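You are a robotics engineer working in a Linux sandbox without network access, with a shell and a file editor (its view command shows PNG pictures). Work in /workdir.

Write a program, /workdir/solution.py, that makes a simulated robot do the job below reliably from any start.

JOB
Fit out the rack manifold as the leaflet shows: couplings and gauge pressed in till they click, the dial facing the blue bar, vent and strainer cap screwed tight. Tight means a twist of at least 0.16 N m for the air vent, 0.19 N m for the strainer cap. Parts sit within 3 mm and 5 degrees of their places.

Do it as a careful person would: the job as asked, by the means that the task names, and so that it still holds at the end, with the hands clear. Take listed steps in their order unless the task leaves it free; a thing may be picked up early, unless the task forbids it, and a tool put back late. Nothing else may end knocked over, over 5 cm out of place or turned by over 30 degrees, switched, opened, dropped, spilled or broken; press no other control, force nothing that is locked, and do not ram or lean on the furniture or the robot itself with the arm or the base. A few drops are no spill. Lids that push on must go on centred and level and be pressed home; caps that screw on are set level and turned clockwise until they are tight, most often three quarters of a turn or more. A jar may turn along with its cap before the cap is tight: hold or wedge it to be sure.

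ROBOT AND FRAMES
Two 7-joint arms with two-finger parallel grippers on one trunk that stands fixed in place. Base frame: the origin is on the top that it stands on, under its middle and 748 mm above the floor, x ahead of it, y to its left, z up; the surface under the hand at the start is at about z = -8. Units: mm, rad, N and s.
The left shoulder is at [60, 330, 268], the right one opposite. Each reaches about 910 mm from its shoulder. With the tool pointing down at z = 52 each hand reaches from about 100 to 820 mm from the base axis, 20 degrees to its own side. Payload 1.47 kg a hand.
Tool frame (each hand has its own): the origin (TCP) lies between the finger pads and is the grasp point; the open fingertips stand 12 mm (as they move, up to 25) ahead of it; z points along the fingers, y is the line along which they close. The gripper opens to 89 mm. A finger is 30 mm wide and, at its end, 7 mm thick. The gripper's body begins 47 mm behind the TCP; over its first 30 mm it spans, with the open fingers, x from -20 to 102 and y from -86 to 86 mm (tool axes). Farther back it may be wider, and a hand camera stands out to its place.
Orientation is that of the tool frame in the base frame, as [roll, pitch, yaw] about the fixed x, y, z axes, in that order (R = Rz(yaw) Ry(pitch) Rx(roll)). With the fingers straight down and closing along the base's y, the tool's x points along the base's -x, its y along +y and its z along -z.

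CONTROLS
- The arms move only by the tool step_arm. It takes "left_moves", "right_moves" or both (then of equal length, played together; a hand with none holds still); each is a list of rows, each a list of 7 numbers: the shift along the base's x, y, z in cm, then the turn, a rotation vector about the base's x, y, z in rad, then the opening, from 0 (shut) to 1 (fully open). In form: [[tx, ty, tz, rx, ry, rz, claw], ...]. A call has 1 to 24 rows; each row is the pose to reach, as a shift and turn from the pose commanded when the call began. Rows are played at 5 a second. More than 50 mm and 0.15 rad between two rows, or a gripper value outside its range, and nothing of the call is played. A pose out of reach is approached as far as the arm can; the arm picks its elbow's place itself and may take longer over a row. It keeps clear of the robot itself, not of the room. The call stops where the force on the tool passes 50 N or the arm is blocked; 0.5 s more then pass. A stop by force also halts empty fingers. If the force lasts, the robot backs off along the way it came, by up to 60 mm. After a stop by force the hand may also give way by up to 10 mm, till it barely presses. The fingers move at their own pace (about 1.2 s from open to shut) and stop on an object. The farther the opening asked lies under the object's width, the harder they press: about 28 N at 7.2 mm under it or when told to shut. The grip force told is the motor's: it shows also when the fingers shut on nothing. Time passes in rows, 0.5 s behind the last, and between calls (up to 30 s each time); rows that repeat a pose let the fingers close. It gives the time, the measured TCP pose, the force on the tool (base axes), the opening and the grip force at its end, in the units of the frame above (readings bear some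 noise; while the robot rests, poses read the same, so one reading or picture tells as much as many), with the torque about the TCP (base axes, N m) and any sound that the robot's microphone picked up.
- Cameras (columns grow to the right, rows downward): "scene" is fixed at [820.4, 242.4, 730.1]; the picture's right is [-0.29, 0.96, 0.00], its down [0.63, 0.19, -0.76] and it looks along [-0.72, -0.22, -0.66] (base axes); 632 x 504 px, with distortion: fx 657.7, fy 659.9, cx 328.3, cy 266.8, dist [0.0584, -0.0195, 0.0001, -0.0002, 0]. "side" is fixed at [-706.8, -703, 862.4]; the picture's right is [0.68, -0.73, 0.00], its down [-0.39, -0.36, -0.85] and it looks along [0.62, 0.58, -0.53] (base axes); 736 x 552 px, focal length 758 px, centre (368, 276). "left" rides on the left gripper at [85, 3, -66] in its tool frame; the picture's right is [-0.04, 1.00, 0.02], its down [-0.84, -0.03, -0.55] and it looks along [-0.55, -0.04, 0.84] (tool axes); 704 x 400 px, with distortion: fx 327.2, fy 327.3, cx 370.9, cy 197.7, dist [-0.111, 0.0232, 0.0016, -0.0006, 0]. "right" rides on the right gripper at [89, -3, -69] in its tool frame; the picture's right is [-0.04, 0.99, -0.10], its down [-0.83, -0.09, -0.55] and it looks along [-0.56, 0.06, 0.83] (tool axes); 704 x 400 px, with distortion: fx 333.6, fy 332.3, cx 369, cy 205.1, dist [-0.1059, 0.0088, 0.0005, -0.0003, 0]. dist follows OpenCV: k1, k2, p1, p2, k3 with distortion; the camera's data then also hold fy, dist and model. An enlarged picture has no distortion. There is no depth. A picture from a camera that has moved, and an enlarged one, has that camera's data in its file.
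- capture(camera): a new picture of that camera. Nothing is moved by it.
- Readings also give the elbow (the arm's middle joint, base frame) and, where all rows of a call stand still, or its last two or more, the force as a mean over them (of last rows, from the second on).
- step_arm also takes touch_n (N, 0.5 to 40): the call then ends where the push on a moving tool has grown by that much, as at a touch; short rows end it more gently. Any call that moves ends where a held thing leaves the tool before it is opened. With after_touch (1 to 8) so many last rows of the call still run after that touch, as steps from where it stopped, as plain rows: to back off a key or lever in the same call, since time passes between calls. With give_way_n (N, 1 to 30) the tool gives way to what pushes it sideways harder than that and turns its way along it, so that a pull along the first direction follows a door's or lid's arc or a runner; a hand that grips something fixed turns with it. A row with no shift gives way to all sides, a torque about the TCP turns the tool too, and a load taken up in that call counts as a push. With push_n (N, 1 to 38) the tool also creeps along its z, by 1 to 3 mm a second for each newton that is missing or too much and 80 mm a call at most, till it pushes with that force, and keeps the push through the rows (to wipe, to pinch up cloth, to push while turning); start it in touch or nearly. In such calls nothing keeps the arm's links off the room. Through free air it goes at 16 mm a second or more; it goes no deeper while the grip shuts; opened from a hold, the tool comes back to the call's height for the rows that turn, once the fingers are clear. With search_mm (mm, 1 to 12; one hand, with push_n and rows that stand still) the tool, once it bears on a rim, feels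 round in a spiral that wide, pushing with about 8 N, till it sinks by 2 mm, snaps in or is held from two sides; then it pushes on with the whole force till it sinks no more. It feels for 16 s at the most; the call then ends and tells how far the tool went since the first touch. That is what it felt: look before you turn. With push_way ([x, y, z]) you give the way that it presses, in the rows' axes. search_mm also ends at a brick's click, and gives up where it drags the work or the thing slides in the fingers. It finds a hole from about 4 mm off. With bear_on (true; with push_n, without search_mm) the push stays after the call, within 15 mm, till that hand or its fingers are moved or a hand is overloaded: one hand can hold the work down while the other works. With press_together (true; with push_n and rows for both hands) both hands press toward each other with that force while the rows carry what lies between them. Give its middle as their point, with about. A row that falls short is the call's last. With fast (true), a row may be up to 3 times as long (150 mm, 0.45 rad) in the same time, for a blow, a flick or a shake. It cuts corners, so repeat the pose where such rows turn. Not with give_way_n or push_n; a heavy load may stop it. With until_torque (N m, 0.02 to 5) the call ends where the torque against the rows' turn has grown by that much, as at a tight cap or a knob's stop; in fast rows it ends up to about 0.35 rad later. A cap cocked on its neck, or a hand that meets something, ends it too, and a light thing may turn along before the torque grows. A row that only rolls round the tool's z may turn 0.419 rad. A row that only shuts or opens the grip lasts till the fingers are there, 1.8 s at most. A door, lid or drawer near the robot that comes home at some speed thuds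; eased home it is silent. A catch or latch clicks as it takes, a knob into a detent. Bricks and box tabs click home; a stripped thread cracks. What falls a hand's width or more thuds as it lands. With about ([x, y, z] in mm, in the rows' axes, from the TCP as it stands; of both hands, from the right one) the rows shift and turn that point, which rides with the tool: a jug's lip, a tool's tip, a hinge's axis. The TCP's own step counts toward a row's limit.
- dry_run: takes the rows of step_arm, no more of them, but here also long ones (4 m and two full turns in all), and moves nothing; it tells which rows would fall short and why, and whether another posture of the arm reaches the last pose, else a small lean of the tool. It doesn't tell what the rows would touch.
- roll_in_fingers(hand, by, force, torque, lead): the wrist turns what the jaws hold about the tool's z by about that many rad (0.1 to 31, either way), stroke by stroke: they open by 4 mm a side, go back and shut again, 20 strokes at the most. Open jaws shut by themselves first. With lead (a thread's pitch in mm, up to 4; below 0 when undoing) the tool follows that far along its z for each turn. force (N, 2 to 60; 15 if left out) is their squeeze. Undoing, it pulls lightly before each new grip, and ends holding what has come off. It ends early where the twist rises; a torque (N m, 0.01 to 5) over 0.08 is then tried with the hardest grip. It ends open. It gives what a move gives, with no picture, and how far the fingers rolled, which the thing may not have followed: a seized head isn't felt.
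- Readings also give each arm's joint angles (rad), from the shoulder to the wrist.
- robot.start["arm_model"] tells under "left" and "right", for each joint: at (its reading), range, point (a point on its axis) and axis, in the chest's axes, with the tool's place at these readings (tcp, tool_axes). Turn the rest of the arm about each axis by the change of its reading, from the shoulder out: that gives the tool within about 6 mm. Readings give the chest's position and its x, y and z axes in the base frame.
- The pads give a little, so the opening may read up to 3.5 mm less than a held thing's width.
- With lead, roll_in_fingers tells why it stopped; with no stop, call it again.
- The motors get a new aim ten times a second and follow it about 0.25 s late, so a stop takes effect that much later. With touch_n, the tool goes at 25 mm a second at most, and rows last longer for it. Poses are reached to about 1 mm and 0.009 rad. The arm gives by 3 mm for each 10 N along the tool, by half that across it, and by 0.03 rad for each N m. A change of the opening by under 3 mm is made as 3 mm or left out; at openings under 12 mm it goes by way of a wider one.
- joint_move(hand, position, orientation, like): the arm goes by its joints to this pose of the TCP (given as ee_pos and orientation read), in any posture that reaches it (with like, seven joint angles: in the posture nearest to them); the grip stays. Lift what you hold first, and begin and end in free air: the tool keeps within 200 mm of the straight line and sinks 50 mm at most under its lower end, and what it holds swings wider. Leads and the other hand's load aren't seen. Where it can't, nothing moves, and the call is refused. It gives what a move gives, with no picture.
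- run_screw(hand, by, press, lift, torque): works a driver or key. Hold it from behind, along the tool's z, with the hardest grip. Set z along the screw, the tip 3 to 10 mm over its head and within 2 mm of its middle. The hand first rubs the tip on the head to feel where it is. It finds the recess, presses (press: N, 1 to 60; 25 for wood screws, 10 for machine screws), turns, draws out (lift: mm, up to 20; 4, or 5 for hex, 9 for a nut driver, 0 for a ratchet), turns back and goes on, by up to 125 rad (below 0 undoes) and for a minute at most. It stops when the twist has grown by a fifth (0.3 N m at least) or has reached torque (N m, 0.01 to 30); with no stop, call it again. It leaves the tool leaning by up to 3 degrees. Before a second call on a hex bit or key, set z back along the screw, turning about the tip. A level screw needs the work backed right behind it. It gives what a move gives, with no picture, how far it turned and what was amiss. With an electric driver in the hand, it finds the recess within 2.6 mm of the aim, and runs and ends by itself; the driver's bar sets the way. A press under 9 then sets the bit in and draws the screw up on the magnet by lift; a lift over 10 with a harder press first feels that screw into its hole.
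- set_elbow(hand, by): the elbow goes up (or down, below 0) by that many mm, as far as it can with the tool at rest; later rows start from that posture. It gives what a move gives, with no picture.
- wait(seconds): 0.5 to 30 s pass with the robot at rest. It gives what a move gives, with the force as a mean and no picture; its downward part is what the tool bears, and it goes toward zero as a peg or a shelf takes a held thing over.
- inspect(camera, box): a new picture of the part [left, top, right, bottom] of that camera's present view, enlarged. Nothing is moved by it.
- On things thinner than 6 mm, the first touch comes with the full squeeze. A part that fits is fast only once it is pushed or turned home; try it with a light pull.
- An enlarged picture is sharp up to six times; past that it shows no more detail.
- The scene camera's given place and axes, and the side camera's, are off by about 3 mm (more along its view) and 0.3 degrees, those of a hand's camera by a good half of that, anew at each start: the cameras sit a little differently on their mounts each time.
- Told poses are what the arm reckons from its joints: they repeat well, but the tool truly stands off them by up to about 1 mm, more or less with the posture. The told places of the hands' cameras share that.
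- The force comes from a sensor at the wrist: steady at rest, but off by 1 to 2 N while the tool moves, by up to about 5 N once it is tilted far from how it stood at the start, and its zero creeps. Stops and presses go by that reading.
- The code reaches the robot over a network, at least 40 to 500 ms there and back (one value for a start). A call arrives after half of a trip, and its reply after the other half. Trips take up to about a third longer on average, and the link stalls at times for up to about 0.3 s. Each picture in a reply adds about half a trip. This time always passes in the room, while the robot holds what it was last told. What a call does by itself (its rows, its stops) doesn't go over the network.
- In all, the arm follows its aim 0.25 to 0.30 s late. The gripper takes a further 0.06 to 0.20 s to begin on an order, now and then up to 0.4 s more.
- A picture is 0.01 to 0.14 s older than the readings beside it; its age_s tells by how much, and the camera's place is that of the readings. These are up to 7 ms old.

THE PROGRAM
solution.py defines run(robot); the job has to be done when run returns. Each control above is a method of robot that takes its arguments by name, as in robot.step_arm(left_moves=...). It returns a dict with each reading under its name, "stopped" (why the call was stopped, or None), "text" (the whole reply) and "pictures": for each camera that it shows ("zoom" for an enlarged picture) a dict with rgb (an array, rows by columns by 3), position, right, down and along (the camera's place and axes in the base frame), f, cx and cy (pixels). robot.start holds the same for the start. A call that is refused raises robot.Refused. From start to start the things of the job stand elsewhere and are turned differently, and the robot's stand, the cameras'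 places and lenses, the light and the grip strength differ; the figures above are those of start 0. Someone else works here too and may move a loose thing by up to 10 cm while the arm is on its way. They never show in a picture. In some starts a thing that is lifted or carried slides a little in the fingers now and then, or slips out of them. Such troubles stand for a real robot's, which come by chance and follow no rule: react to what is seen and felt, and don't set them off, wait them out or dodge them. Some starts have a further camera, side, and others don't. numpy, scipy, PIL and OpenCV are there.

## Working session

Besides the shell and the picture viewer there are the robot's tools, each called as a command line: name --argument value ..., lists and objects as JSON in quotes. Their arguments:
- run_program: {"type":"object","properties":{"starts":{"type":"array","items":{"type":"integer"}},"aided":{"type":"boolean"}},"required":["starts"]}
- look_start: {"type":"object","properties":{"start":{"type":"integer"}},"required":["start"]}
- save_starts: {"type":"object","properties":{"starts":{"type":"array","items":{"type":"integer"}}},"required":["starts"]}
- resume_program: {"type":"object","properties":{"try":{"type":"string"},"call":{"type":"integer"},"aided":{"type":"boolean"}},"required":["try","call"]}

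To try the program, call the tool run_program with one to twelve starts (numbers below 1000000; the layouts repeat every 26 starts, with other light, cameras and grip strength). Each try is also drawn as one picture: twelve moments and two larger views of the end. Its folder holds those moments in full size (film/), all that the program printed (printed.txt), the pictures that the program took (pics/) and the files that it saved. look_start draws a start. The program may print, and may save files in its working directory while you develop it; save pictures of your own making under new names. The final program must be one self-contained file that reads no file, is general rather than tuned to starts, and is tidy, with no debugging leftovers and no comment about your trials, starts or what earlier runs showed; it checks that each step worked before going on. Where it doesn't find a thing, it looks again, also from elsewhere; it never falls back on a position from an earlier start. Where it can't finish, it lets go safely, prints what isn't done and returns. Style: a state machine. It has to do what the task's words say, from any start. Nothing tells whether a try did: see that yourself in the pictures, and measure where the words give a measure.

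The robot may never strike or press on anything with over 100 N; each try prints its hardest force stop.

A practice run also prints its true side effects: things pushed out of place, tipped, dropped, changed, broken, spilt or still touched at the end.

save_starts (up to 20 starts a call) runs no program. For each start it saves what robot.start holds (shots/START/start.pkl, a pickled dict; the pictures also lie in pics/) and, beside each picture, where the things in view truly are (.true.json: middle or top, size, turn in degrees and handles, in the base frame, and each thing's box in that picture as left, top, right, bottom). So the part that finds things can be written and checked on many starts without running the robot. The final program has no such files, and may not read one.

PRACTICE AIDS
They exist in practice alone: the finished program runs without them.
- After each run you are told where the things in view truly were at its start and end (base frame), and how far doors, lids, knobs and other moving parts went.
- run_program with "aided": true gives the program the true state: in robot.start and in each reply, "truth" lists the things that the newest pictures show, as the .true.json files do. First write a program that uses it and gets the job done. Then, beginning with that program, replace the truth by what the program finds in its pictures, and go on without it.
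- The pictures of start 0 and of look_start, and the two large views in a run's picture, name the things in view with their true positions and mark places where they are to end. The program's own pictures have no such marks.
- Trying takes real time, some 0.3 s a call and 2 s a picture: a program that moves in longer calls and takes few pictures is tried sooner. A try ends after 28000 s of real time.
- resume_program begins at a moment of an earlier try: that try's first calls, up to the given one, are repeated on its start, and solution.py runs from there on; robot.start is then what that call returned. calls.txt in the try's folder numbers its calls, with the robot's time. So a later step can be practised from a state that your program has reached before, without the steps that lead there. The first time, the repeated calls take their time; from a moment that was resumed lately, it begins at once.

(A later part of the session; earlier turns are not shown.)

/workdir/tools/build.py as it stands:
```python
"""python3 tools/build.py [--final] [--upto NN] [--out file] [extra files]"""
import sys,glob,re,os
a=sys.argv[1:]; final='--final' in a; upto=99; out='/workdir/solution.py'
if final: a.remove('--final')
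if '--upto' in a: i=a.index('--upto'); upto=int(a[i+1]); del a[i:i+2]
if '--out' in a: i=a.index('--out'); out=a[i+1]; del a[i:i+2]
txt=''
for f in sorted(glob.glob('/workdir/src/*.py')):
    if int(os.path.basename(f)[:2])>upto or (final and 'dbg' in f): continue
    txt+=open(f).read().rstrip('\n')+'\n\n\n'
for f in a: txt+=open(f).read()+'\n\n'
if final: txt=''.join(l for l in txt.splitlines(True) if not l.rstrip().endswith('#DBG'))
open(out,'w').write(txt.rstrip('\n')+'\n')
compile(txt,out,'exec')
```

View /workdir/runs/058_start30046/film.png

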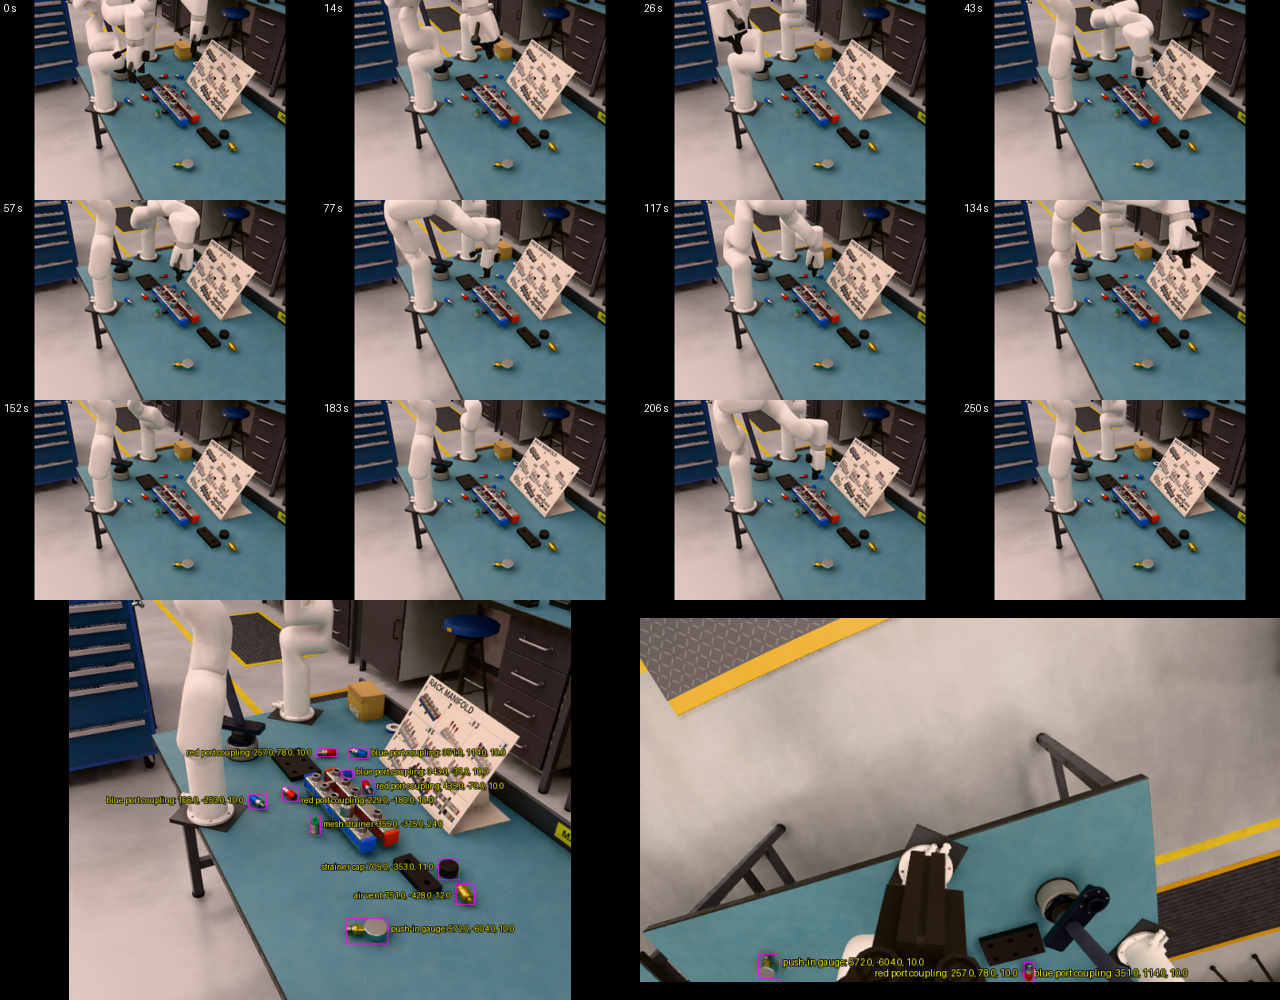

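```bash
cd /workdir && awk '{printf "%s:%s:%s ", $1, $2, substr($4,1,1)}' runs/058_start30046/calls.txt; echo; ls runs/058_start30046/pics | grep png | tr '\n' ' '; cat src/60_manifold.py
```

```text
1:1.6:s 2:3.2:s 3:3.5:c 4:4.4:c 5:5.1:c 6:5.9:c 7:8.9:j 8:11.7:j 9:14.2:j 10:16.8:j 11:17.2:c 12:19.4:j 13:19.8:c 14:21.9:j 15:22.3:c 16:25.6:j 17:28.4:j 18:30.8:j 19:33.0:j 20:33.3:c 21:37.6:j 22:40.1:j 23:40.5:c 24:43.4:j 25:43.8:c 26:47.7:j 27:51.4:j 28:51.7:c 29:54.8:j 30:55.2:c 31:56.7:j 32:58.7:j 33:60.7:j 34:63.4:j 35:65.2:j 36:67.9:j 37:70.7:j 38:71.1:c 39:74.4:j 40:74.7:c 41:77.3:j 42:77.7:c 43:81.4:j 44:85.0:j 45:85.3:c 46:117.3:j 47:120.7:s 48:122.0:s 49:123.9:s 50:127.1:s 51:127.5:c 52:128.4:c 53:129.1:c 54:129.9:c 55:133.9:j 56:134.3:c 57:137.2:j 58:137.5:c 59:139.8:j 60:140.1:c 61:142.8:j 62:145.7:j 63:148.0:j 64:150.2:j 65:152.3:j 66:154.4:j 67:154.8:c 68:158.8:j 69:161.5:j 70:161.8:c 71:164.8:j 72:165.2:c 73:169.1:j 74:172.7:j 75:173.0:c 76:176.1:j 77:176.4:c 78:177.9:j 79:180.6:j 80:182.5:j 81:184.6:j 82:187.4:j 83:191.0:j 84:194.5:j 85:194.9:c 86:199.1:j 87:199.4:c 88:202.1:j 89:202.5:c 90:206.3:j 91:209.9:j 92:210.3:c 93:227.4:j 94:228.7:j 95:231.6:s 96:233.0:s 97:234.8:s 98:238.6:s 99:241.0:j 100:243.9:j 101:246.8:j 102:249.8:j 
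000_left.png 000_right.png 000_scene.png 000_side.png 003_scene.png 004_right.png 005_left.png 006_side.png 013_right.png 016_right.png 018_right.png 025_left.png 029_left.png 032_left.png 036_left.png 038_left.png 049_right.png 051_right.png 054_right.png 058_right.png 066_scene.png 067_right.png 068_left.png 069_side.png 071_right.png 074_right.png 076_right.png 085_left.png 089_left.png 091_left.png 095_left.png 097_left.png 107_right.png 109_right.png 111_right.png 115_right.png # ----------------------------------------------------------------------------
# The manifold
# ----------------------------------------------------------------------------
# Its frame lies on the bench: x runs along the bars toward the gauge's end, y toward the red bar.
# Each port: the middle and the radius of its mouth, at scale 1.
PORTS = {
    "red 1": (-100, 30, 60.5, 6.7), "red 2": (-50, 30, 60.5, 6.7), "red 3": (0, 30, 60.5, 6.7),
    "blue 1": (-100, -30, 60.5, 6.7), "blue 2": (-50, -30, 60.5, 6.7), "blue 3": (0, -30, 60.5, 6.7),
    "vent": (136, -30, 60.5, 6.1), "gauge": (104.3, 30, 60.5, 6.7), "well": (68, -30, 81.2, 13.0),
}


class Manifold:
    def __init__(self, x, y, z, yaw, scale):
        self.numbers = np.array([x, y, z, yaw, scale], float)
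        self.pose, self.scale = pose_of(turn(yaw * UP), [x, y, z]), scale

    def at(self, points):
        return carry(self.pose, np.asarray(points, float) * self.scale)

    def raised(self, by):
        return Manifold(*self.numbers + [0, 0, by, 0, 0])

    def mouth(self, port):
        return self.at(PORTS["well" if port in ("strainer", "cap") else port][:3])

    def coloured_solids(self):
        """The bars with their end caps, straps, feet and bosses, and the two holders that belong to it."""
        boxes = []
        for colour, v in (("red", 30), ("blue", -30)):
            boxes += [((-127, v - 18, 38), (163, v + 18, 44), "grey"), ((-127, v - 18, 0), (163, v + 18, 38), colour),
                      ((-140, v - 19, 0), (-127, v + 19, 45), colour), ((163, v - 19, 0), (176, v + 19, 45), colour)]
        for u in (-76, 34):
            boxes += [((u - 5, -50, 0), (u + 5, 50, 46), "grey"), ((u - 11, -71, 0), (u + 11, 71, 9), "dark")]
        solids = [(Box(self.pose, *np.multiply(corners, self.scale)), colour) for *corners, colour in boxes]
        for name, (u, v, top, _) in PORTS.items():
            radius = self.scale * (17 if name == "well" else 12.5)
            solids.append((Drum(self.at([u, v, 30]), self.at([u, v, top]), radius), "grey"))
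        for middle, half in (((-280, -19.5, 0), (73, 46, 16)), ((304, 30, 0), (60, 23, 16))):
            half = np.multiply(half, self.scale)
            solids.append((Box(self.pose, middle - half, middle + half), "dark"))
        return solids


def dark_spots(view, height):
    """Places on a level plane where the picture shows a small dark hole in a bright rim."""
    pitch = 1.25
    corners = view.on_level(view.size * [[0, 0], [1, 0], [0, 1], [1, 1]], height)[:, :2]
    low, high = (np.clip(bound, [-100, -850], [1050, 850]) for bound in (corners.min(0), corners.max(0)))
    if (high - low).min() < 100:
        return np.empty((0, 2))
    places = lattice(low, high, pitch, height)
    grey = np.log(view.flat(view.grey, places, 255) + 25)
    rim = cv2.morphologyEx(grey, cv2.MORPH_CLOSE, disc(7))
    _, _, stats, centres = cv2.connectedComponentsWithStats(((rim - grey > 0.7) & (rim > 4.7)).astype(np.uint8))
    width, length, area = stats[:, 2:].T * [[pitch], [pitch], [pitch ** 2]]
    good = (np.minimum(width, length) > 7) & (np.maximum(width, length) < 19) & (area > 0.58 * width * length)
    return low + centres[good, ::-1] * pitch


def find_manifold(view, bench):
    """The manifold whose pattern of ports and end caps fits the picture best, and how well it does."""
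    height = bench + PORTS["vent"][2]
    spots = dark_spots(view, height) @ [1, 1j]
    model = np.array([complex(u, v) for name, (u, v, _, _) in PORTS.items() if name != "well"])
    a, b = np.nonzero(~np.eye(len(spots), dtype=bool))
    warm, cool, _ = view.tones()
    red, blue = ramp(warm - np.maximum(cool, 0), 0.4, 0.7), ramp(cool, 0.2, 0.4) * ramp(cool - warm, 0.3, 0.6)
    best, best_score = None, 0.0
    for first, second in ((0, 5), (2, 3), (1, 7), (4, 6)):
        factor = (spots[b] - spots[a]) / (model[second] - model[first])
        fits = np.abs(np.abs(factor) - 1.03) < 0.14
        for origin, stretch in zip((spots[a] - factor * model[first])[fits], factor[fits]):
            misses = np.abs((origin + stretch * model)[:, None] - spots).min(1)
            if (misses < 5).sum() < 5:
                continue
            guess = Manifold(origin.real, origin.imag, height - PORTS["vent"][2] * abs(stretch),
                             np.angle(stretch), abs(stretch))
            score = ramp(misses, 7, 3).sum()
            for shown, v in ((red, 30), (blue, -30)):
                for u in (-134, 171):
                    cap = guess.at([(u + du, v + dv, 45) for du in (-3, 0, 3) for dv in (-8, 8)])
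                    score += sample(shown, view.project(cap)).max()
            if score > best_score:
                best, best_score = guess, score
    return best, best_score


def fit_circle(points):
    """Centre, radius and spread of a circle through level points; strays count little."""
    weights = np.ones(len(points))
    for _ in range(5):
        terms = np.c_[2 * points, np.ones(len(points))] * weights[:, None]
        *centre, rest = np.linalg.lstsq(terms, (points ** 2).sum(1) * weights, rcond=None)[0]
        radius = np.sqrt(max(rest + np.dot(centre, centre), 0))
        misses = np.abs(norm(points - centre) - radius)
        weights = 1 / (1 + (misses / (0.1 + 2 * np.median(misses))) ** 2)
    return np.array(centre), radius, np.percentile(misses, 80)


def see_mouth(view, manifold, port):
    """Where the picture shows the middle of an empty port's mouth, on the mouth's level; or None."""
    centre, radius = manifold.mouth(port), PORTS[port][3] * manifold.scale
    ways = np.array([level(angle) for angle in around(36)])
    steps = np.linspace(0, radius + 7, 60)
    if not view.shows(centre + ways * (radius + 2), 2).all() or unit(view.eye - centre)[2] < 0.6:
        return None
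    for _ in range(3):
        rays = sample(view.grey, view.project(centre + ways[:, None] * steps[:, None]))
        dark, bright = np.percentile(rays[:, steps < radius], 25), np.median(rays.max(1))
        edge = dark + 0.3 * (bright - dark)
        first = (rays > edge).argmax(1)
        rows = np.flatnonzero(first)
        if bright < 1.8 * dark + 20 or len(rows) < 27:
            return None
        before, after = rays[rows, first[rows] - 1], rays[rows, first[rows]]
        reach = steps[1] * (first[rows] - (after - edge) / (after - before))
        shift, found, spread = fit_circle(ways[rows, :2] * reach[:, None])
        centre = centre + [*shift, 0]
    grain = view.depth(centre) / view.focal[0]
    good = abs(found - radius) < 0.8 + 0.8 * grain and spread < 0.2 + 0.25 * grain
    DBG.note("mouth", port=port, r=found / manifold.scale, spread=spread, grain=grain, good=good)  #DBG
    return centre if good and norm(centre - manifold.mouth(port)) < 7 else None


def correction_of(numbers):
    return pose_of(turn(numbers[3:]), numbers[:3])


def adjust(manifold, views, glimpses, height_doubt):
    """Fits the manifold and the true seat of each camera to the mouths that the pictures show.

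    `glimpses` holds, for some views, the manifold as that view alone suggests it.
    Corrects the views; gives the manifold and the correction of each camera.
    """
    cameras = sorted({view.camera for view in views})
    doubt = np.array([[1.2, 1.2, 1.8, 0.003, 0.003, 0.003]]) * [[1 if camera in HANDS else 2] for camera in cameras]
    corrections = {}
    for _ in range(2):
        sights = []
        for view in views:
            seen = {port: see_mouth(view, glimpses.get(view, manifold), port) for port in PORTS}
            seen = {port: place for port, place in seen.items() if place is not None}
            if len(seen) >= 3:
                sights.append((view, np.array([PORTS[port][:3] for port in seen]),
                               unit(carry(inverse(view.pose), list(seen.values())))))

        def misfit(numbers):
            guess, seats = Manifold(*numbers[:5]), numbers[5:].reshape(-1, 6)
            rows = [seats.ravel(), (numbers[:5] - manifold.numbers) / [20, 20, height_doubt, 0.1, 0.1]]
            for view, mouths, rays in sights:
                k = cameras.index(view.camera)
                local = carry(inverse(view.told @ correction_of(seats[k] * doubt[k])), guess.at(mouths))
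                miss = local - rays * norm(local)[:, None]
                noise = 0.12 + 0.25 * local[:, 2].mean() / view.focal[0]
                rows += [(miss - miss.mean(0)).ravel() / noise, miss.mean(0) / (0.15 + 0.001 * norm(local).mean())]
                view.miss = miss @ view.told[:3, :3].T; view.mouths = mouths  #DBG
            return np.concatenate(rows)

        start = np.r_[manifold.numbers, np.zeros(doubt.size)]
        numbers = least_squares(misfit, start, loss="soft_l1", f_scale=1.5, x_scale="jac", max_nfev=15).x
        manifold, glimpses = Manifold(*numbers[:5]), {}
        corrections = dict(zip(cameras, map(correction_of, numbers[5:].reshape(-1, 6) * doubt)))
        for view in views:
            view.pose = view.told @ corrections[view.camera]
    return manifold, corrections
```

```bash
cd /workdir && grep -n "raise " src/*.py | grep -v "^src/8[5]\|^src/90" | cut -c1-160; sed -n '/def map_bench/,/def map_unknown/p' src/70_room.py
```

```text
src/40_rig.py:80:            raise Refusal(f"{control} was refused: {refusal}") from None
src/40_rig.py:99:                raise Setback(f"the {hand} arm fell short of its pose")
src/40_rig.py:109:            raise Setback(f"the {hand} arm was stopped on its way")
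src/40_rig.py:130:            raise Setback(f"the {hand} arm was stopped: {reply['stopped']}")
src/50_plan.py:148:            raise NoWay(f"no room for the {self.hand} arm")
src/50_plan.py:170:        raise NoWay(f"no clear way for the {self.hand} arm")
src/50_plan.py:220:            raise Setback(f"the {self.hand} arm was stopped on its way")
src/50_plan.py:240:        raise Setback(f"the {self.hand} arm does not take the planned posture")
src/80_survey.py:69:            raise Misplaced(f"the {part.kind.name} does not stand on its rim")
src/80_survey.py:139:            raise Setback("no hand gets a look at the dial")
src/80_survey.py:173:            raise Setback("the manifold was not found")
    def map_bench(self, view, cover):
        """Marks where a picture shows the bare bench."""
        bright = view.tones()[2] > view.bench_tones[2] - 0.8
        shown = (view.colours["bench"] > 200) & bright & np.isinf(cover.depth)
        self.bare |= view.flat(cv2.erode(shown.astype(np.uint8), disc(1)), self.cells) > 0

    def is_bare(self, places):
        return sample(self.bare * 1.0, (places - self.cells[0, 0])[..., 1::-1] / MAP_PITCH) > 0.5

    def hazard(self, places):
        """How bad it would be if a part fell from each place: least from low over the bare bench."""
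        return 1 + (places[..., 2] / 200) ** 2 + 2 * ~self.is_bare(places)

    def find_leaflet(self):
        """The leaflet leans back from the longest straight edge that ends the bare bench behind the red bar."""
        grid = lattice([-600, 60], [600, 420], MAP_PITCH, 0)
        edges = []
        for angle in np.arange(-0.4, 0.4, 0.02):
            frame = turned(self.manifold.pose, angle * UP)
            bare = self.is_bare(carry(frame, grid))
            blocked = ndimage.uniform_filter1d(bare * 1.0, 25, axis=1, origin=-12) < 0.1
            counts = (bare[:, :-27] & ~bare[:, 2:-25] & blocked[:, 2:-25]).sum(0)
            column = int(counts.argmax())
            edges.append((counts[column], frame, column, ndimage.binary_closing(~bare[:, column + 4], iterations=2)))
        count, frame, column, covered = max(edges, key=lambda edge: edge[0])
        DBG.log("leaflet", count * MAP_PITCH, grid[0, column, 1])  #DBG
        if count * MAP_PITCH > 200:
            runs = ndimage.label(covered)[0]
            ends = grid[runs == np.bincount(runs)[1:].argmax() + 1, 0, 0][[0, -1]]
            width = min(np.ptp(ends), 480)
            face = frame @ pose_of(turn(-np.radians(30) * EX), [0, grid[0, column, 1], 0])
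            self.leaflet = [Box(face, [ends[0] - 6, -3, -60], [ends[1] + 6, 0.4 * width, 0.74 * width + 10])]

    def footprint(self, solids, spare):
        """The cells that lie under or near the solids."""
        marked = np.zeros(self.bare.shape, np.uint8)
        for solid in solids:
            low, high = ((solid.centre + side * solid.extent - self.cells[0, 0]) / MAP_PITCH for side in (-1, 1))
            window = tuple(slice(max(int(low[k]), 0), max(int(high[k]) + 2, 0)) for k in (0, 1))
            for height in (0, 10, 30, 55, 95):
                marked[window] |= solid.distance(self.cells[window] + height * UP) < MAP_PITCH / 2
        return cv2.dilate(marked, disc(int(spare / MAP_PITCH))) > 0

    def map_unknown(self):
```

```bash
cd /workdir && python3 tools/build.py && sed -n '/def touches/,/^    def [a-s]/p' src/75_grips.py && sed -n 140,245p src/50_plan.py
```

```text
    def touches(self, hand):
        """The approaches that set a hand's shut fingertips on the bare bench, the nearer to the manifold the better."""
        places = [place for place in self.free_places() for _ in range(4)]
        poses = [pose_of(axes_from(-UP, level(k * np.pi / 2)), place + tip_reach(0) * UP)
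                 for k, place in enumerate(places)]
        costs = [norm(place - self.room.manifold.pose[:3, 3]) / 100 for place in places]
        return self.approaches(hand, [shifted(pose, BENCH_GAP * UP) for pose in poses], 0, None, costs)

    def free_roll(self, approach, part):
        return found[1:]

    def way(self, goal):
        """Postures that lead from the present one to `goal`, joined by straight lines in joint space."""
        start = self.rig.joints(self.hand)
        ends = np.array([start, goal])
        end_gaps = self.gap(ends)
        if end_gaps[1] < -3:
            raise NoWay(f"no room for the {self.hand} arm")
        upright, places = [], self.arm.chain(ends)[2][:, :3, 3]
        floor = min(*places[:, 2], 150) - 3 * TRAVEL_GAP
        for place, joints in zip(places, ends):
            swing = self.arm.sense * heading(place - self.arm.shoulder)
            upright += [[swing, -0.25, 0, 1.75, roll, 1.55, joints[6]] for roll in (0, joints[4])]
        nodes = np.array([start, goal, *self.raised(start), *self.raised(goal), *upright])
        chance = np.random.default_rng(0)
        if self.hazard:
            nodes = np.vstack([nodes, self.low_postures(start, goal, chance)])
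        checked = {}
        for extra in (0, 40, 80, 120):
            share = chance.random((extra, 1))
            strewn = (nodes[chance.integers(len(nodes), size=extra)] * share
                      + nodes[chance.integers(len(nodes), size=extra)] * (1 - share)
                      + chance.normal(0, 0.3, (extra, 7)))
            fresh = strewn if extra else nodes[2:]
            fresh = fresh[(self.arm.room(fresh) > JOINT_MARGIN) & (self.gap(fresh, floor) > TRAVEL_GAP)]
            nodes = np.vstack([nodes if extra else ends, fresh])
            route = self.shortest_clear_route(nodes, end_gaps, floor, checked)
            if route:
                return list(nodes[route[1:]])
        raise NoWay(f"no clear way for the {self.hand} arm")

    def shortest_clear_route(self, nodes, end_gaps, floor, checked):
        """The shortest route from node 0 to node 1; an edge is checked only once a route would use it."""
        tolls = 0.15 + 0.1 * self.arm.strain(nodes)
        lengths = norm((nodes[:, None] - nodes) * [1, 1, 1, 1, 0.6, 0.6, 0.3]) + tolls[:, None] + tolls
        a, b = np.triu_indices(len(nodes), 1)
        lengths[a, b] = lengths[b, a] = lengths[a, b] + 4 * self.exposure(nodes[a], nodes[b])
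        for _ in range(150):
            for (a, b), clear in checked.items():
                if not clear:
                    lengths[a, b] = lengths[b, a] = np.inf
            before = dijkstra(lengths, indices=0, return_predecessors=True)[1]
            if before[1] < 0:
                return None
            route = [1]
            while route[0]:
                route.insert(0, int(before[route[0]]))
            for a, b in zip(route, route[1:]):
                if (a, b) not in checked:
                    span = np.abs(nodes[b] - nodes[a]).max()
                    share = np.linspace(0, 1, int(span / 0.03) + 2)
                    need = np.full(len(share), TRAVEL_GAP)
                    for node, distance in ((a, share * span), (b, (1 - share) * span)):
                        if node < 2:
                            need = np.minimum(need, end_gaps[node] - 1 + 15 * distance)
                    checked[a, b] = (self.gap(nodes[a] + share[:, None] * (nodes[b] - nodes[a]), floor) >= need).all()
                if not checked[a, b]:
                    break
            else:
                return route
        return None

    def legs(self, start, goal):
        """Cuts a line in joint space into legs on which the tool keeps near a straight line."""
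        share = np.linspace(0, 1, 13)[:, None]
        places = self.arm.chain(start + share * (goal - start))[2][:, :3, 3]
        bow = norm(places - (places[0] + share * (places[-1] - places[0]))).max()
        dip = places[[0, -1], 2].min() - places[:, 2].min()
        if bow < 150 and dip < 35 and np.abs(goal - start).max() < 2.4:
            return [goal]
        middle = (start + goal) / 2
        return self.legs(start, middle) + self.legs(middle, goal)

    def steer(self, goal, pose):
        """Leads the tool row by row along the line to a posture, leaving the elbow to the robot."""
        start = self.rig.joints(self.hand)
        share = np.linspace(0, 1, int(np.abs(goal - start).sum() / 0.1) + 2)[1:, None]
        poses = list(self.arm.chain(start + share * (goal - start))[2])
        if self.rig.follow(self.hand, rows_through(self.rig.aim[self.hand], poses[:-1] + [pose])):
            raise Setback(f"the {self.hand} arm was stopped on its way")

    def travel(self, goal, pose=None):
        """Brings the arm to the posture `goal` (and the tool exactly to `pose`) on a clear way."""
        for _ in range(5):
            stops = [self.rig.joints(self.hand)] + self.way(goal)
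            legs = [leg for a, b in zip(stops, stops[1:]) for leg in self.legs(a, b)]
            ends = list(self.arm.chain(np.array(legs))[2])
            ends[-1] = ends[-1] if pose is None else pose
            for leg, end in zip(legs, ends):
                try:
                    self.rig.swing(self.hand, leg, end)
                except Refusal:
                    DBG.log("refused", leg.round(2), __import__("sys").exc_info()[1])  #DBG
                    self.steer(leg, end)
                if leg is legs[-1]:
                    return
                if np.abs(self.rig.joints(self.hand) - leg).max() > 0.35:
                    DBG.log("posture off", (self.rig.joints(self.hand) - leg).round(2), leg.round(2))  #DBG
                    break
        raise Setback(f"the {self.hand} arm does not take the planned posture")


def park_posture(arm):
    """High up and turned outward, so that the arm and the bulge of its shoulder are away from the work."""
    return np.array([arm.sense * (2.2 if arm.shoulder[1] > 0 else -2.8), -0.25, 0, 1.4, 0, 1.9, 0])
```

run_program --starts '[30046]'

```text
start 30046: the program ran to its end; ended at 247 s after 102 calls; force stops 0; side effects: none; picture: runs/060_start30046/film.png
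truly, at the start (base frame, mm): mesh strainer middle [355.0, -315.0, 24.0], turned 60.0 degrees; blue port coupling middle [351.0, 114.0, 10.0], turned 167.0 degrees; blue port coupling middle [166.0, -253.0, 10.0], turned -29.0 degrees; blue port coupling middle [343.0, -35.0, 10.0], turned -146.0 degrees; red port coupling middle [257.0, 78.0, 10.0], turned -149.0 degrees; red port coupling middle [435.0, -79.0, 10.0], turned -58.0 degrees; red port coupling middle [229.0, -180.0, 10.0], turned 145.0 degrees; strainer cap middle [705.0, -353.0, 11.0], turned -141.0 degrees; air vent middle [751.0, -428.0, 12.0], turned -55.0 degrees; push-in gauge middle [572.0, -604.0, 10.0], turned 108.0 degrees; manifold leaflet middle [612.0, -20.0, 129.0], turned -50.0 degrees; thread tape roll middle [421.0, 322.0, 6.0], turned -90.0 degrees
truly, at the end (base frame, mm): mesh strainer middle [355.0, -315.0, 24.0], turned 60.0 degrees; blue port coupling middle [351.0, 114.0, 10.0], turned 167.0 degrees; blue port coupling middle [166.0, -253.0, 10.0], turned -29.0 degrees; blue port coupling middle [343.0, -35.0, 10.0], turned -146.0 degrees; red port coupling middle [257.0, 78.0, 10.0], turned -149.0 degrees; red port coupling middle [435.0, -79.0, 10.0], turned -58.0 degrees; red port coupling middle [229.0, -180.0, 10.0], turned 145.0 degrees; strainer cap middle [705.0, -353.0, 11.0], turned -141.0 degrees; air vent middle [751.0, -428.0, 12.0], turned -55.0 degrees; push-in gauge middle [572.0, -604.0, 10.0], turned 108.0 degrees
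Not done: red 1 (not reached)
Not done: red 2 (not reached)
Not done: red 3 (not reached)
Not done: blue 1 (not reached)
Not done: blue 2 (not reached)
Not done: blue 3 (not reached)
Not done: strainer (not reached)
Not done: cap (not reached)
Not done: vent (not reached)
Not done: gauge (not reached)
```

```bash
cd /workdir && grep -v "joint [lr]\| view " runs/060_start30046/log.txt | cut -c1-340; grep "^\[46 \|^\[94 " runs/060_start30046/log.txt | cut -c1-250; grep -n "^TOUCH\|^LIFT\|^BENCH_GAP" src/*.py; echo; grep -h "LEVEL error" runs/05[0-2]_*/log.txt | awk '{print $NF}' | sort -n | tr '\n' ' '
```

```text
[0 0s cpu1 real0] STATE survey None
[1 2s cpu1 real1]   . step_ l  [462.5, -4.7, 379.0] F [-0.3, 0.1, -0.1] T [-0.01, -0.04, 0.01] w 0.0 10.5 q [ 0.48  0.19  0.26  1.38 -0.05  1.58 -2.41]  
[2 3s cpu1 real2]   . step_ r  [289.6, -406.9, 380.2] F [-0.3, -0.1, 0.0] T [0.01, -0.02, -0.01] w 11.2 1.2 q [-1.   -0.86  0.36  2.22  0.27  1.74  2.42]  
[20 34s cpu3 real32] manifold [ 396.05 -185.67  -24.07  -44.97  112.14] {'left': array([-0.,  0., -0.]), 'right': array([-0., -0.,  0.]), 'scene': array([-0., -0.,  0.]), 'side': array([ 0.01, -0.02,  0.  ])}
[20 34s cpu4 real33] leaflet 404.0 192.0
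[45 89s cpu5 real74] manifold [ 396.13 -185.93  -23.94  -44.96  112.11] {'left': array([0., 0., 0.]), 'right': array([-0., -0., -0.]), 'scene': array([-0.,  0.,  0.]), 'side': array([ 0., -0.,  0.])}
[45 89s cpu51 real120] STATE feel_bench None
[47 124s cpu51 real140]   . step_ r {'touch_n': 3.0} [340.5, 40.1, 22.4] F [-0.6, -0.2, 0.9] T [-0.01, -0.06, 0.01] w 0.0 17.4 q [ 0.92  0.35  0.    2.27 -0.    0.53  2.5 ] stopped in row 12 (right hand): the force on the tool changed by as much as was asked; the commanded pose now lies on the row's li 
[48 126s cpu52 real141]   . step_ r {'touch_n': 3.0} [340.5, 40.2, 22.4] F [-0.3, 0.0, 0.8] T [-0.02, -0.02, 0.01] w 0.0 17.9 q [ 0.92  0.35  0.    2.27 -0.    0.53  2.5 ] stopped in row 3 (right hand): the force on the tool changed by as much as was asked; the commanded pose now lies on the row's lin 
[48 126s cpu52 real141] SETBACK Misplaced the right hand met something on its way down
[48 126s cpu52 real141] STATE recover None
[48 126s cpu52 real141] STATE survey None
[49 128s cpu52 real142]   . step_ l  [-150.6, 618.5, 536.2] F [0.2, -0.2, -0.2] T [0.03, 0.02, 0.01] w 0.0 22.5 q [-2.11 -0.25 -0.07  1.4  -0.02  1.9   0.02]  
[50 131s cpu52 real144]   . step_ r  [340.2, 39.6, 380.2] F [-0.2, 0.3, 0.0] T [-0.04, -0.02, 0.01] w 0.0 17.5 q [ 0.88 -0.04  0.04  1.64  0.    1.53  2.49]  
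[67 159s cpu54 real168] manifold [ 386.41 -145.05  -33.09  -44.7   115.12] {'left': array([0., 0., 0.]), 'right': array([0., 0., 0.]), 'scene': array([0., 0., 0.]), 'side': array([0., 0., 0.])}
[67 159s cpu54 real168] leaflet 400.0 172.0
[92 214s cpu55 real209] manifold [ 386.41 -145.05  -33.09  -44.7   115.12] {'left': array([0., 0., 0.]), 'right': array([0., 0., 0.]), 'scene': array([0., 0., 0.]), 'side': array([0., 0., 0.])}
[92 214s cpu64 real218] STATE feel_bench None
[95 231s cpu64 real227]   . step_ r {'touch_n': 3.0} [320.9, 260.1, 22.7] F [-0.5, 0.0, 0.6] T [0.04, -0.09, -0.01] w 0.0 17.7 q [ 1.03  0.85  0.17  1.41 -0.16  0.9   1.24] stopped in row 10 (right hand): the force on the tool changed by as much as was asked; the commanded pose now lies on the row's li 
[96 233s cpu64 real228]   . step_ r {'touch_n': 3.0} [320.8, 260.1, 22.7] F [-0.3, 0.2, 0.5] T [0.02, -0.04, 0.0] w 0.0 18.0 q [ 1.03  0.85  0.17  1.4  -0.16  0.91  1.24] stopped in row 3 (right hand): the force on the tool changed by as much as was asked; the commanded pose now lies on the row's lin 
[96 233s cpu64 real228] SETBACK Misplaced the right hand met something on its way down
[96 233s cpu64 real228] STATE recover None
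[96 233s cpu64 real228] STATE survey None
[97 234s cpu64 real229]   . step_ l  [-151.0, 619.1, 536.8] F [0.0, -0.3, 0.0] T [0.04, -0.01, 0.0] w 0.0 22.9 q [-2.12 -0.25 -0.06  1.39 -0.02  1.91  0.02]  
[98 237s cpu64 real231]   . step_ r  [319.6, 259.1, 334.1] F [-0.6, -0.2, -0.1] T [0.05, -0.1, 0.0] w 0.0 18.5 q [ 1.12  0.88  0.13  0.42 -0.11  1.85  1.18]  {'right hand out of reach, approached as far as the arm can': 'row 11 (row 11: the arm is stretched; short by 17.0 mm and 0.0 rad)'}
[98 237s cpu64 real231] SETBACK Setback the right arm fell short of its pose
[98 237s cpu64 real231] STATE recover None
[98 237s cpu64 real231] STATE finish None
[46 121s cpu51 real137]   . joint r  [339.4, 40.7, 71.4] F [-0.3, 0.5, 0.0] T [-0.06, -0.04, 0.0] w 0.0 17.6 q [0.92 0.23 0.   2.26 0.   0.66 2.5 ]  
[94 228s cpu64 real225]   . joint r  [319.5, 260.3, 63.2] F [-0.4, -0.2, 0.1] T [0.04, -0.05, -0.01] w 0.0 18.2 q [ 1.02  0.78  0.18  1.4  -0.16  0.97  1.24]  
src/40_rig.py:4:TOUCH = 3.0  # N
src/75_grips.py:4:BENCH_GAP = 1.5  # between the fingers and the bench, in a grip on a lying part
src/75_grips.py:6:LIFT = 70.0

-1.36 -1.32 -1.26 -1.25 -1.02 -0.99 -0.88 -0.72 -0.64 -0.59 -0.55 -0.53 -0.5 -0.46 -0.46 -0.42 -0.42 -0.4 -0.38 -0.27 -0.21 -0.18 -0.17 -0.16 -0.12 -0.11 -0.1 -0.09 -0.06 -0.04 -0.02 -0.01 0.05 0.06 0.07 0.1 0.17 0.25 0.3 0.3 0.36 0.37 0.4 0.43 0.45 0.45 0.49 0.51 0.51 0.52 0.57 0.58 0.58 0.6 0.65 0.67 0.72 0.74 0.75 0.76 0.8 0.86 0.9 0.9 0.99 1.08 1.14 1.2 1.59 1.86 1.95 2.31 
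```

```bash
cd /workdir && grep " view " runs/060_start30046/log.txt | cut -c1-200; sed -n 1,75p src/70_room.py; ls tools; sed -n 1,60p src/30_view.py
```

```text
[20 34s cpu3 real31] view scene 12.0 [ 393.34 -170.25  -14.74   -0.78    1.13]
[20 34s cpu3 real31] view right 12.0 [ 403.32 -197.2   -14.26   -0.78    1.12]
[20 34s cpu3 real31] view left 7.0 [ 401.9  -209.94  -15.21   -0.78    1.14]
[20 34s cpu3 real31] view side 12.0 [ 399.49 -195.17  -13.24   -0.78    1.1 ]
[20 34s cpu3 real31] view right 0.0 None
[20 34s cpu3 real31] view right 12.0 [ 400.24 -198.97  -13.96   -0.79    1.11]
[20 34s cpu3 real31] view right 12.0 [ 402.88 -203.12  -14.29   -0.78    1.12]
[20 34s cpu3 real31] view left 7.0 [ 411.22 -210.32  -14.43   -0.78    1.12]
[67 159s cpu54 real168] view scene 12.0 [ 386.41 -145.05  -33.09   -0.78    1.15]
[67 159s cpu54 real168] view right 0.0 None
[67 159s cpu54 real168] view left 0.0 None
[67 159s cpu54 real168] view side 12.0 [ 393.29 -181.43  -31.65   -0.79    1.13]
[67 159s cpu54 real168] view right 0.0 None
[67 159s cpu54 real168] view right 8.0 [ 396.86 -200.49  -33.97   -0.78    1.17]
[67 159s cpu54 real168] view right 8.0 [ 409.4  -213.33  -33.84   -0.78    1.16]
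[67 159s cpu54 real168] view left 0.0 None
# ----------------------------------------------------------------------------
# What is known of the room
# ----------------------------------------------------------------------------
ROUGH_BENCH_HEIGHT = -7.0  # serves only till the bench has been seen and touched
MAP_PITCH = 4.0
TALLEST_THING = 295.0
TALLEST_STRAY = 150.0


class Room:
    """The bench with the manifold, the parts and whatever else stands on it."""

    def __init__(self, rig):
        self.stand = stand_solids(rig.arms.values())
        self.plates = foot_plates(rig.arms.values())
        self.bench = ROUGH_BENCH_HEIGHT
        self.manifold = None
        self.leaflet = []
        self.loose = []
        self.carried = []
        self.in_ports = {}
        self.cells = lattice([-400, -1100], [1100, 1100], MAP_PITCH, self.bench)
        self.bare = np.zeros(self.cells.shape[:2], bool)
        self.unknown = [Box(np.eye(4), [260, -2000, -50], [2000, 2000, TALLEST_THING]),
                        Box(np.eye(4), [-2000, -2000, -50], [2000, 2000, TALLEST_STRAY])]

    def set_manifold(self, manifold):
        for part in self.loose:
            part.pose = shifted(part.pose, (manifold.pose[2, 3] - self.bench) * UP)
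        self.manifold = manifold
        self.cells[..., 2] = self.bench = manifold.pose[2, 3]

    def coloured_fixtures(self):
        return ([(solid, "any") for solid in self.stand + self.leaflet]
                + (self.manifold.coloured_solids() if self.manifold else []))

    def fixtures(self):
        return [solid for solid, _ in self.coloured_fixtures()]

    def cover(self, view, loose=None):
        """Where the fixtures, the fitted parts and some loose ones (else those that are askew) stand in a picture."""
        loose = [part for part in self.loose if part.is_askew] if loose is None else loose
        parts = [item for part in (*self.in_ports.values(), *loose) for item in part.coloured_solids(2)]
        return Cover(view, self.coloured_fixtures() + parts + [(plate, "dark") for plate in self.plates], self.bench)

    def things(self, without=None):
        """All that stands on the bench."""
        parts = [part for part in (*self.loose, *self.in_ports.values()) if part is not without]
        return self.fixtures() + self.unknown + [solid for part in parts for solid in part.solids(1.0)]

    def solids(self, without=None):
        """All that a hand has to keep clear of."""
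        return self.things(without) + [Box(np.eye(4), [-2000, -2000, -500], [2000, 2000, self.bench])]

    def map_bench(self, view, cover):
        """Marks where a picture shows the bare bench."""
        bright = view.tones()[2] > view.bench_tones[2] - 0.8
        shown = (view.colours["bench"] > 200) & bright & np.isinf(cover.depth)
        self.bare |= view.flat(cv2.erode(shown.astype(np.uint8), disc(1)), self.cells) > 0

    def is_bare(self, places):
        return sample(self.bare * 1.0, (places - self.cells[0, 0])[..., 1::-1] / MAP_PITCH) > 0.5

    def hazard(self, places):
        """How bad it would be if a part fell from each place: least from low over the bare bench."""
        return 1 + (places[..., 2] / 200) ** 2 + 2 * ~self.is_bare(places)

    def find_leaflet(self):
        """The leaflet leans back from the longest straight edge that ends the bare bench behind the red bar."""
        grid = lattice([-600, 60], [600, 420], MAP_PITCH, 0)
        edges = []
        for angle in np.arange(-0.4, 0.4, 0.02):
            frame = turned(self.manifold.pose, angle * UP)
            bare = self.is_bare(carry(frame, grid))
            blocked = ndimage.uniform_filter1d(bare * 1.0, 25, axis=1, origin=-12) < 0.1
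acc.py
acc2.py
at.py
build.py
cam.py
carry.py
carve.py
ctx.py
det1.py
drops.py
ed.py
fitc.py
hall.py
hall2.py
held.py
hv.py
jm.py
leaf.py
lg.sh
lint.py
loc.py
log.sh
lv.sh
manifolds.pkl
meas1.py
mock.py
mont.py
odd.py
oddv.py
off.py
ov.py
pfit.py
pickviews.pkl
pickviews.py
plan1.py
plot.py
pull.py
pv.py
pvs.py
rep.py
res.py
res.sh
room_0.pkl
room_1.pkl
room_10.pkl
room_11.pkl
room_12.pkl
room_13.pkl
room_14.pkl
room_15.pkl
room_16.pkl
room_17.pkl
room_18.pkl
room_19.pkl
room_2.pkl
room_20.pkl
room_21.pkl
room_22.pkl
room_23.pkl
room_24.pkl
room_25.pkl
room_3.pkl
room_4.pkl
room_5.pkl
room_6.pkl
room_7.pkl
room_8.pkl
room_9.pkl
rooms.py
seg.sh
selfc.py
selfc2.py
selfc3.py
slips.py
srch.py
stray.py
stray2.py
sum.sh
surv.py
sv.py
t1.py
tight.py
touch.py
truth.py
why.py
why2.py
why3.py
# ----------------------------------------------------------------------------
# Pictures
# ----------------------------------------------------------------------------
USUAL_BENCH_TONES = (-0.5, -0.08, 4.95)


def ramp(value, low, high):
    """Rises from 0 at `low` to 1 at `high` (or falls, where `high` is the smaller)."""
    return np.clip((value - low) / (high - low), 0, 1)


def sample(image, pixels):
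    return ndimage.map_coordinates(image, [pixels[..., 1], pixels[..., 0]], order=1)


def disc(radius):
    return cv2.getStructuringElement(cv2.MORPH_ELLIPSE, (2 * radius + 1,) * 2)


def lattice(low, high, pitch, height):
    """Level grid of places; its rows run along x, its columns along y."""
    x, y = np.meshgrid(np.arange(low[0], high[0], pitch), np.arange(low[1], high[1], pitch), indexing="ij")
    return np.stack([x, y, np.full_like(x, height)], -1)


class View:
    """A picture and the camera that took it."""

    def __init__(self, picture, camera, correction):
        self.camera = camera
        self.rgb = np.ascontiguousarray(picture["rgb"], np.uint8)
        axes = np.stack([picture["right"], picture["down"], picture["along"]], 1)
        self.told = pose_of(Rotation.from_matrix(axes).as_matrix(), picture["position"])
        self.pose = self.told @ correction
        self.focal = np.array([picture["f"], picture.get("fy", picture["f"])], float)
        self.middle = np.array([picture["cx"], picture["cy"]]) - 0.5
        self.distortion = np.array(picture.get("dist", np.zeros(5)), float)
        self.size = np.array(self.rgb.shape[1::-1])
        self.robot_balls = np.empty((0, 4))
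        self.bench_tones = USUAL_BENCH_TONES

    @property
    def eye(self):
        return self.pose[:3, 3]

    def depth(self, points):
        return (points - self.eye) @ self.pose[:3, 2]

    def project(self, points):
        local = (np.asarray(points, float) - self.eye) @ self.pose[:3, :3]
        x, y = np.moveaxis(local[..., :2] / np.maximum(local[..., 2:], 1), -1, 0)
        if self.distortion.any():
            k1, k2, p1, p2, k3 = self.distortion
            r2 = np.minimum(x * x + y * y, 3)
            grow = 1 + r2 * (k1 + r2 * (k2 + r2 * k3))
            skew = 2 * np.clip(p1 * y + p2 * x, -0.02, 0.02)
            x, y = x * (grow + skew) + p2 * r2, y * (grow + skew) + p1 * r2
        return np.stack([x, y], -1) * self.focal + self.middle

    def shows(self, points, border=0):
```

```bash
cd /workdir && grep -l "dbg.pkl" tools/*.py | head -20; cat tools/off.py 2>/dev/null | head -60; python3 - <<'E'
import cv2, numpy as np
R='runs/058_start30046/pics/'
names=['016_right','018_right','029_left','032_left']
ims=[cv2.imread(R+n+'.png') for n in names]
cv2.imwrite('/workdir/v_30046.png', np.vstack([np.hstack(ims[:2]), np.hstack(ims[2:])]))
E
```

```text
tools/carry.py
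tools/off.py
tools/rep.py
import pickle,subprocess,sys,numpy as np
def lib(*extra,upto=99):
    import os
    out='/tmp/lib_%d.py'%os.getpid()
    subprocess.check_call(['python3','/workdir/tools/build.py','--out',out,'--upto',str(upto),*extra])
    g={'__name__':'lib'}; exec(compile(open(out).read(),out,'exec'),g); g['DBG'].off='print'; g.pop('__name__'); return g
class Fake:
    class Refused(Exception): pass
    def __init__(s,i): s.start=pickle.load(open(f'/workdir/shots/{i}/start.pkl','rb'))
class Mock(Fake):
    """kinematic stand-in: no contact, pictures are the start's"""
    def __init__(s,i,g):
        super().__init__(i); s.g=g; s.rig=g['Rig'](Fake(i)); s.r={k:v for k,v in s.start.items() if k!='pictures'}; s.r['stopped']=None
        s.cmd=dict(s.rig.aim)
    def put(s,h,q,T):
        s.r[h+'_joint angles']=q.tolist(); s.r[h+'_ee_pos']=T[:3,3].round(1).tolist(); s.r[h+'_orientation']=s.g['Rotation'].from_matrix(T[:3,:3]).as_euler('xyz').tolist(); s.cmd[h]=T
    def step_arm(s,**k):
        g=s.g
        for h in g['HANDS']:
            if h+'_moves' in k:
                T0=s.cmd[h]
                for row in k[h+'_moves']:
                    T=g['shifted'](g['turned'](T0,np.array(row[3:6])),np.array(row[:3])*10)
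                    q,ok=s.rig.arms[h].solve(T[None],np.array([s.r[h+'_joint angles']])); s.put(h,q[0],T); s.r[h+'_width']=row[6]*88.7; s.r['time']+=.2
        return dict(s.r)
    def joint_move(s,hand,position,orientation,like):
        g=s.g; T=g['pose_of'](g['Rotation'].from_euler('xyz',orientation).as_matrix(),position)
        q,ok=s.rig.arms[hand].solve(T[None],np.array([like])); s.put(hand,q[0],T); s.r['time']+=2; return dict(s.r)
    def capture(s,camera): return dict(s.r,pictures=s.start['pictures'])
    def inspect(s,camera,box): return dict(s.r,pictures={'zoom':s.start['pictures'][camera]})
    def wait(s,seconds): return dict(s.r)
def views(g,run):
    import glob,cv2
    d=pickle.load(open(sorted(glob.glob(f'/workdir/runs/{run}/dbg.pkl') or glob.glob(f'/workdir/runs/{run}*/dbg.pkl'))[-1],'rb')); out=[]
    for v in d['views']:
        V=g['View'].__new__(g['View']); V.__dict__.update(v); V.rgb=cv2.imdecode(v['png'],1); V.size=np.array(V.rgb.shape[1::-1]); V.robot_balls=v['balls'].astype(float); out.append(V)
    return out,d['notes']
def truths(vs):
    T={}
    for v in vs:
        for t in v.truth: T[t['name'],tuple(t['centre'])]=t
    return list(T.values())
```

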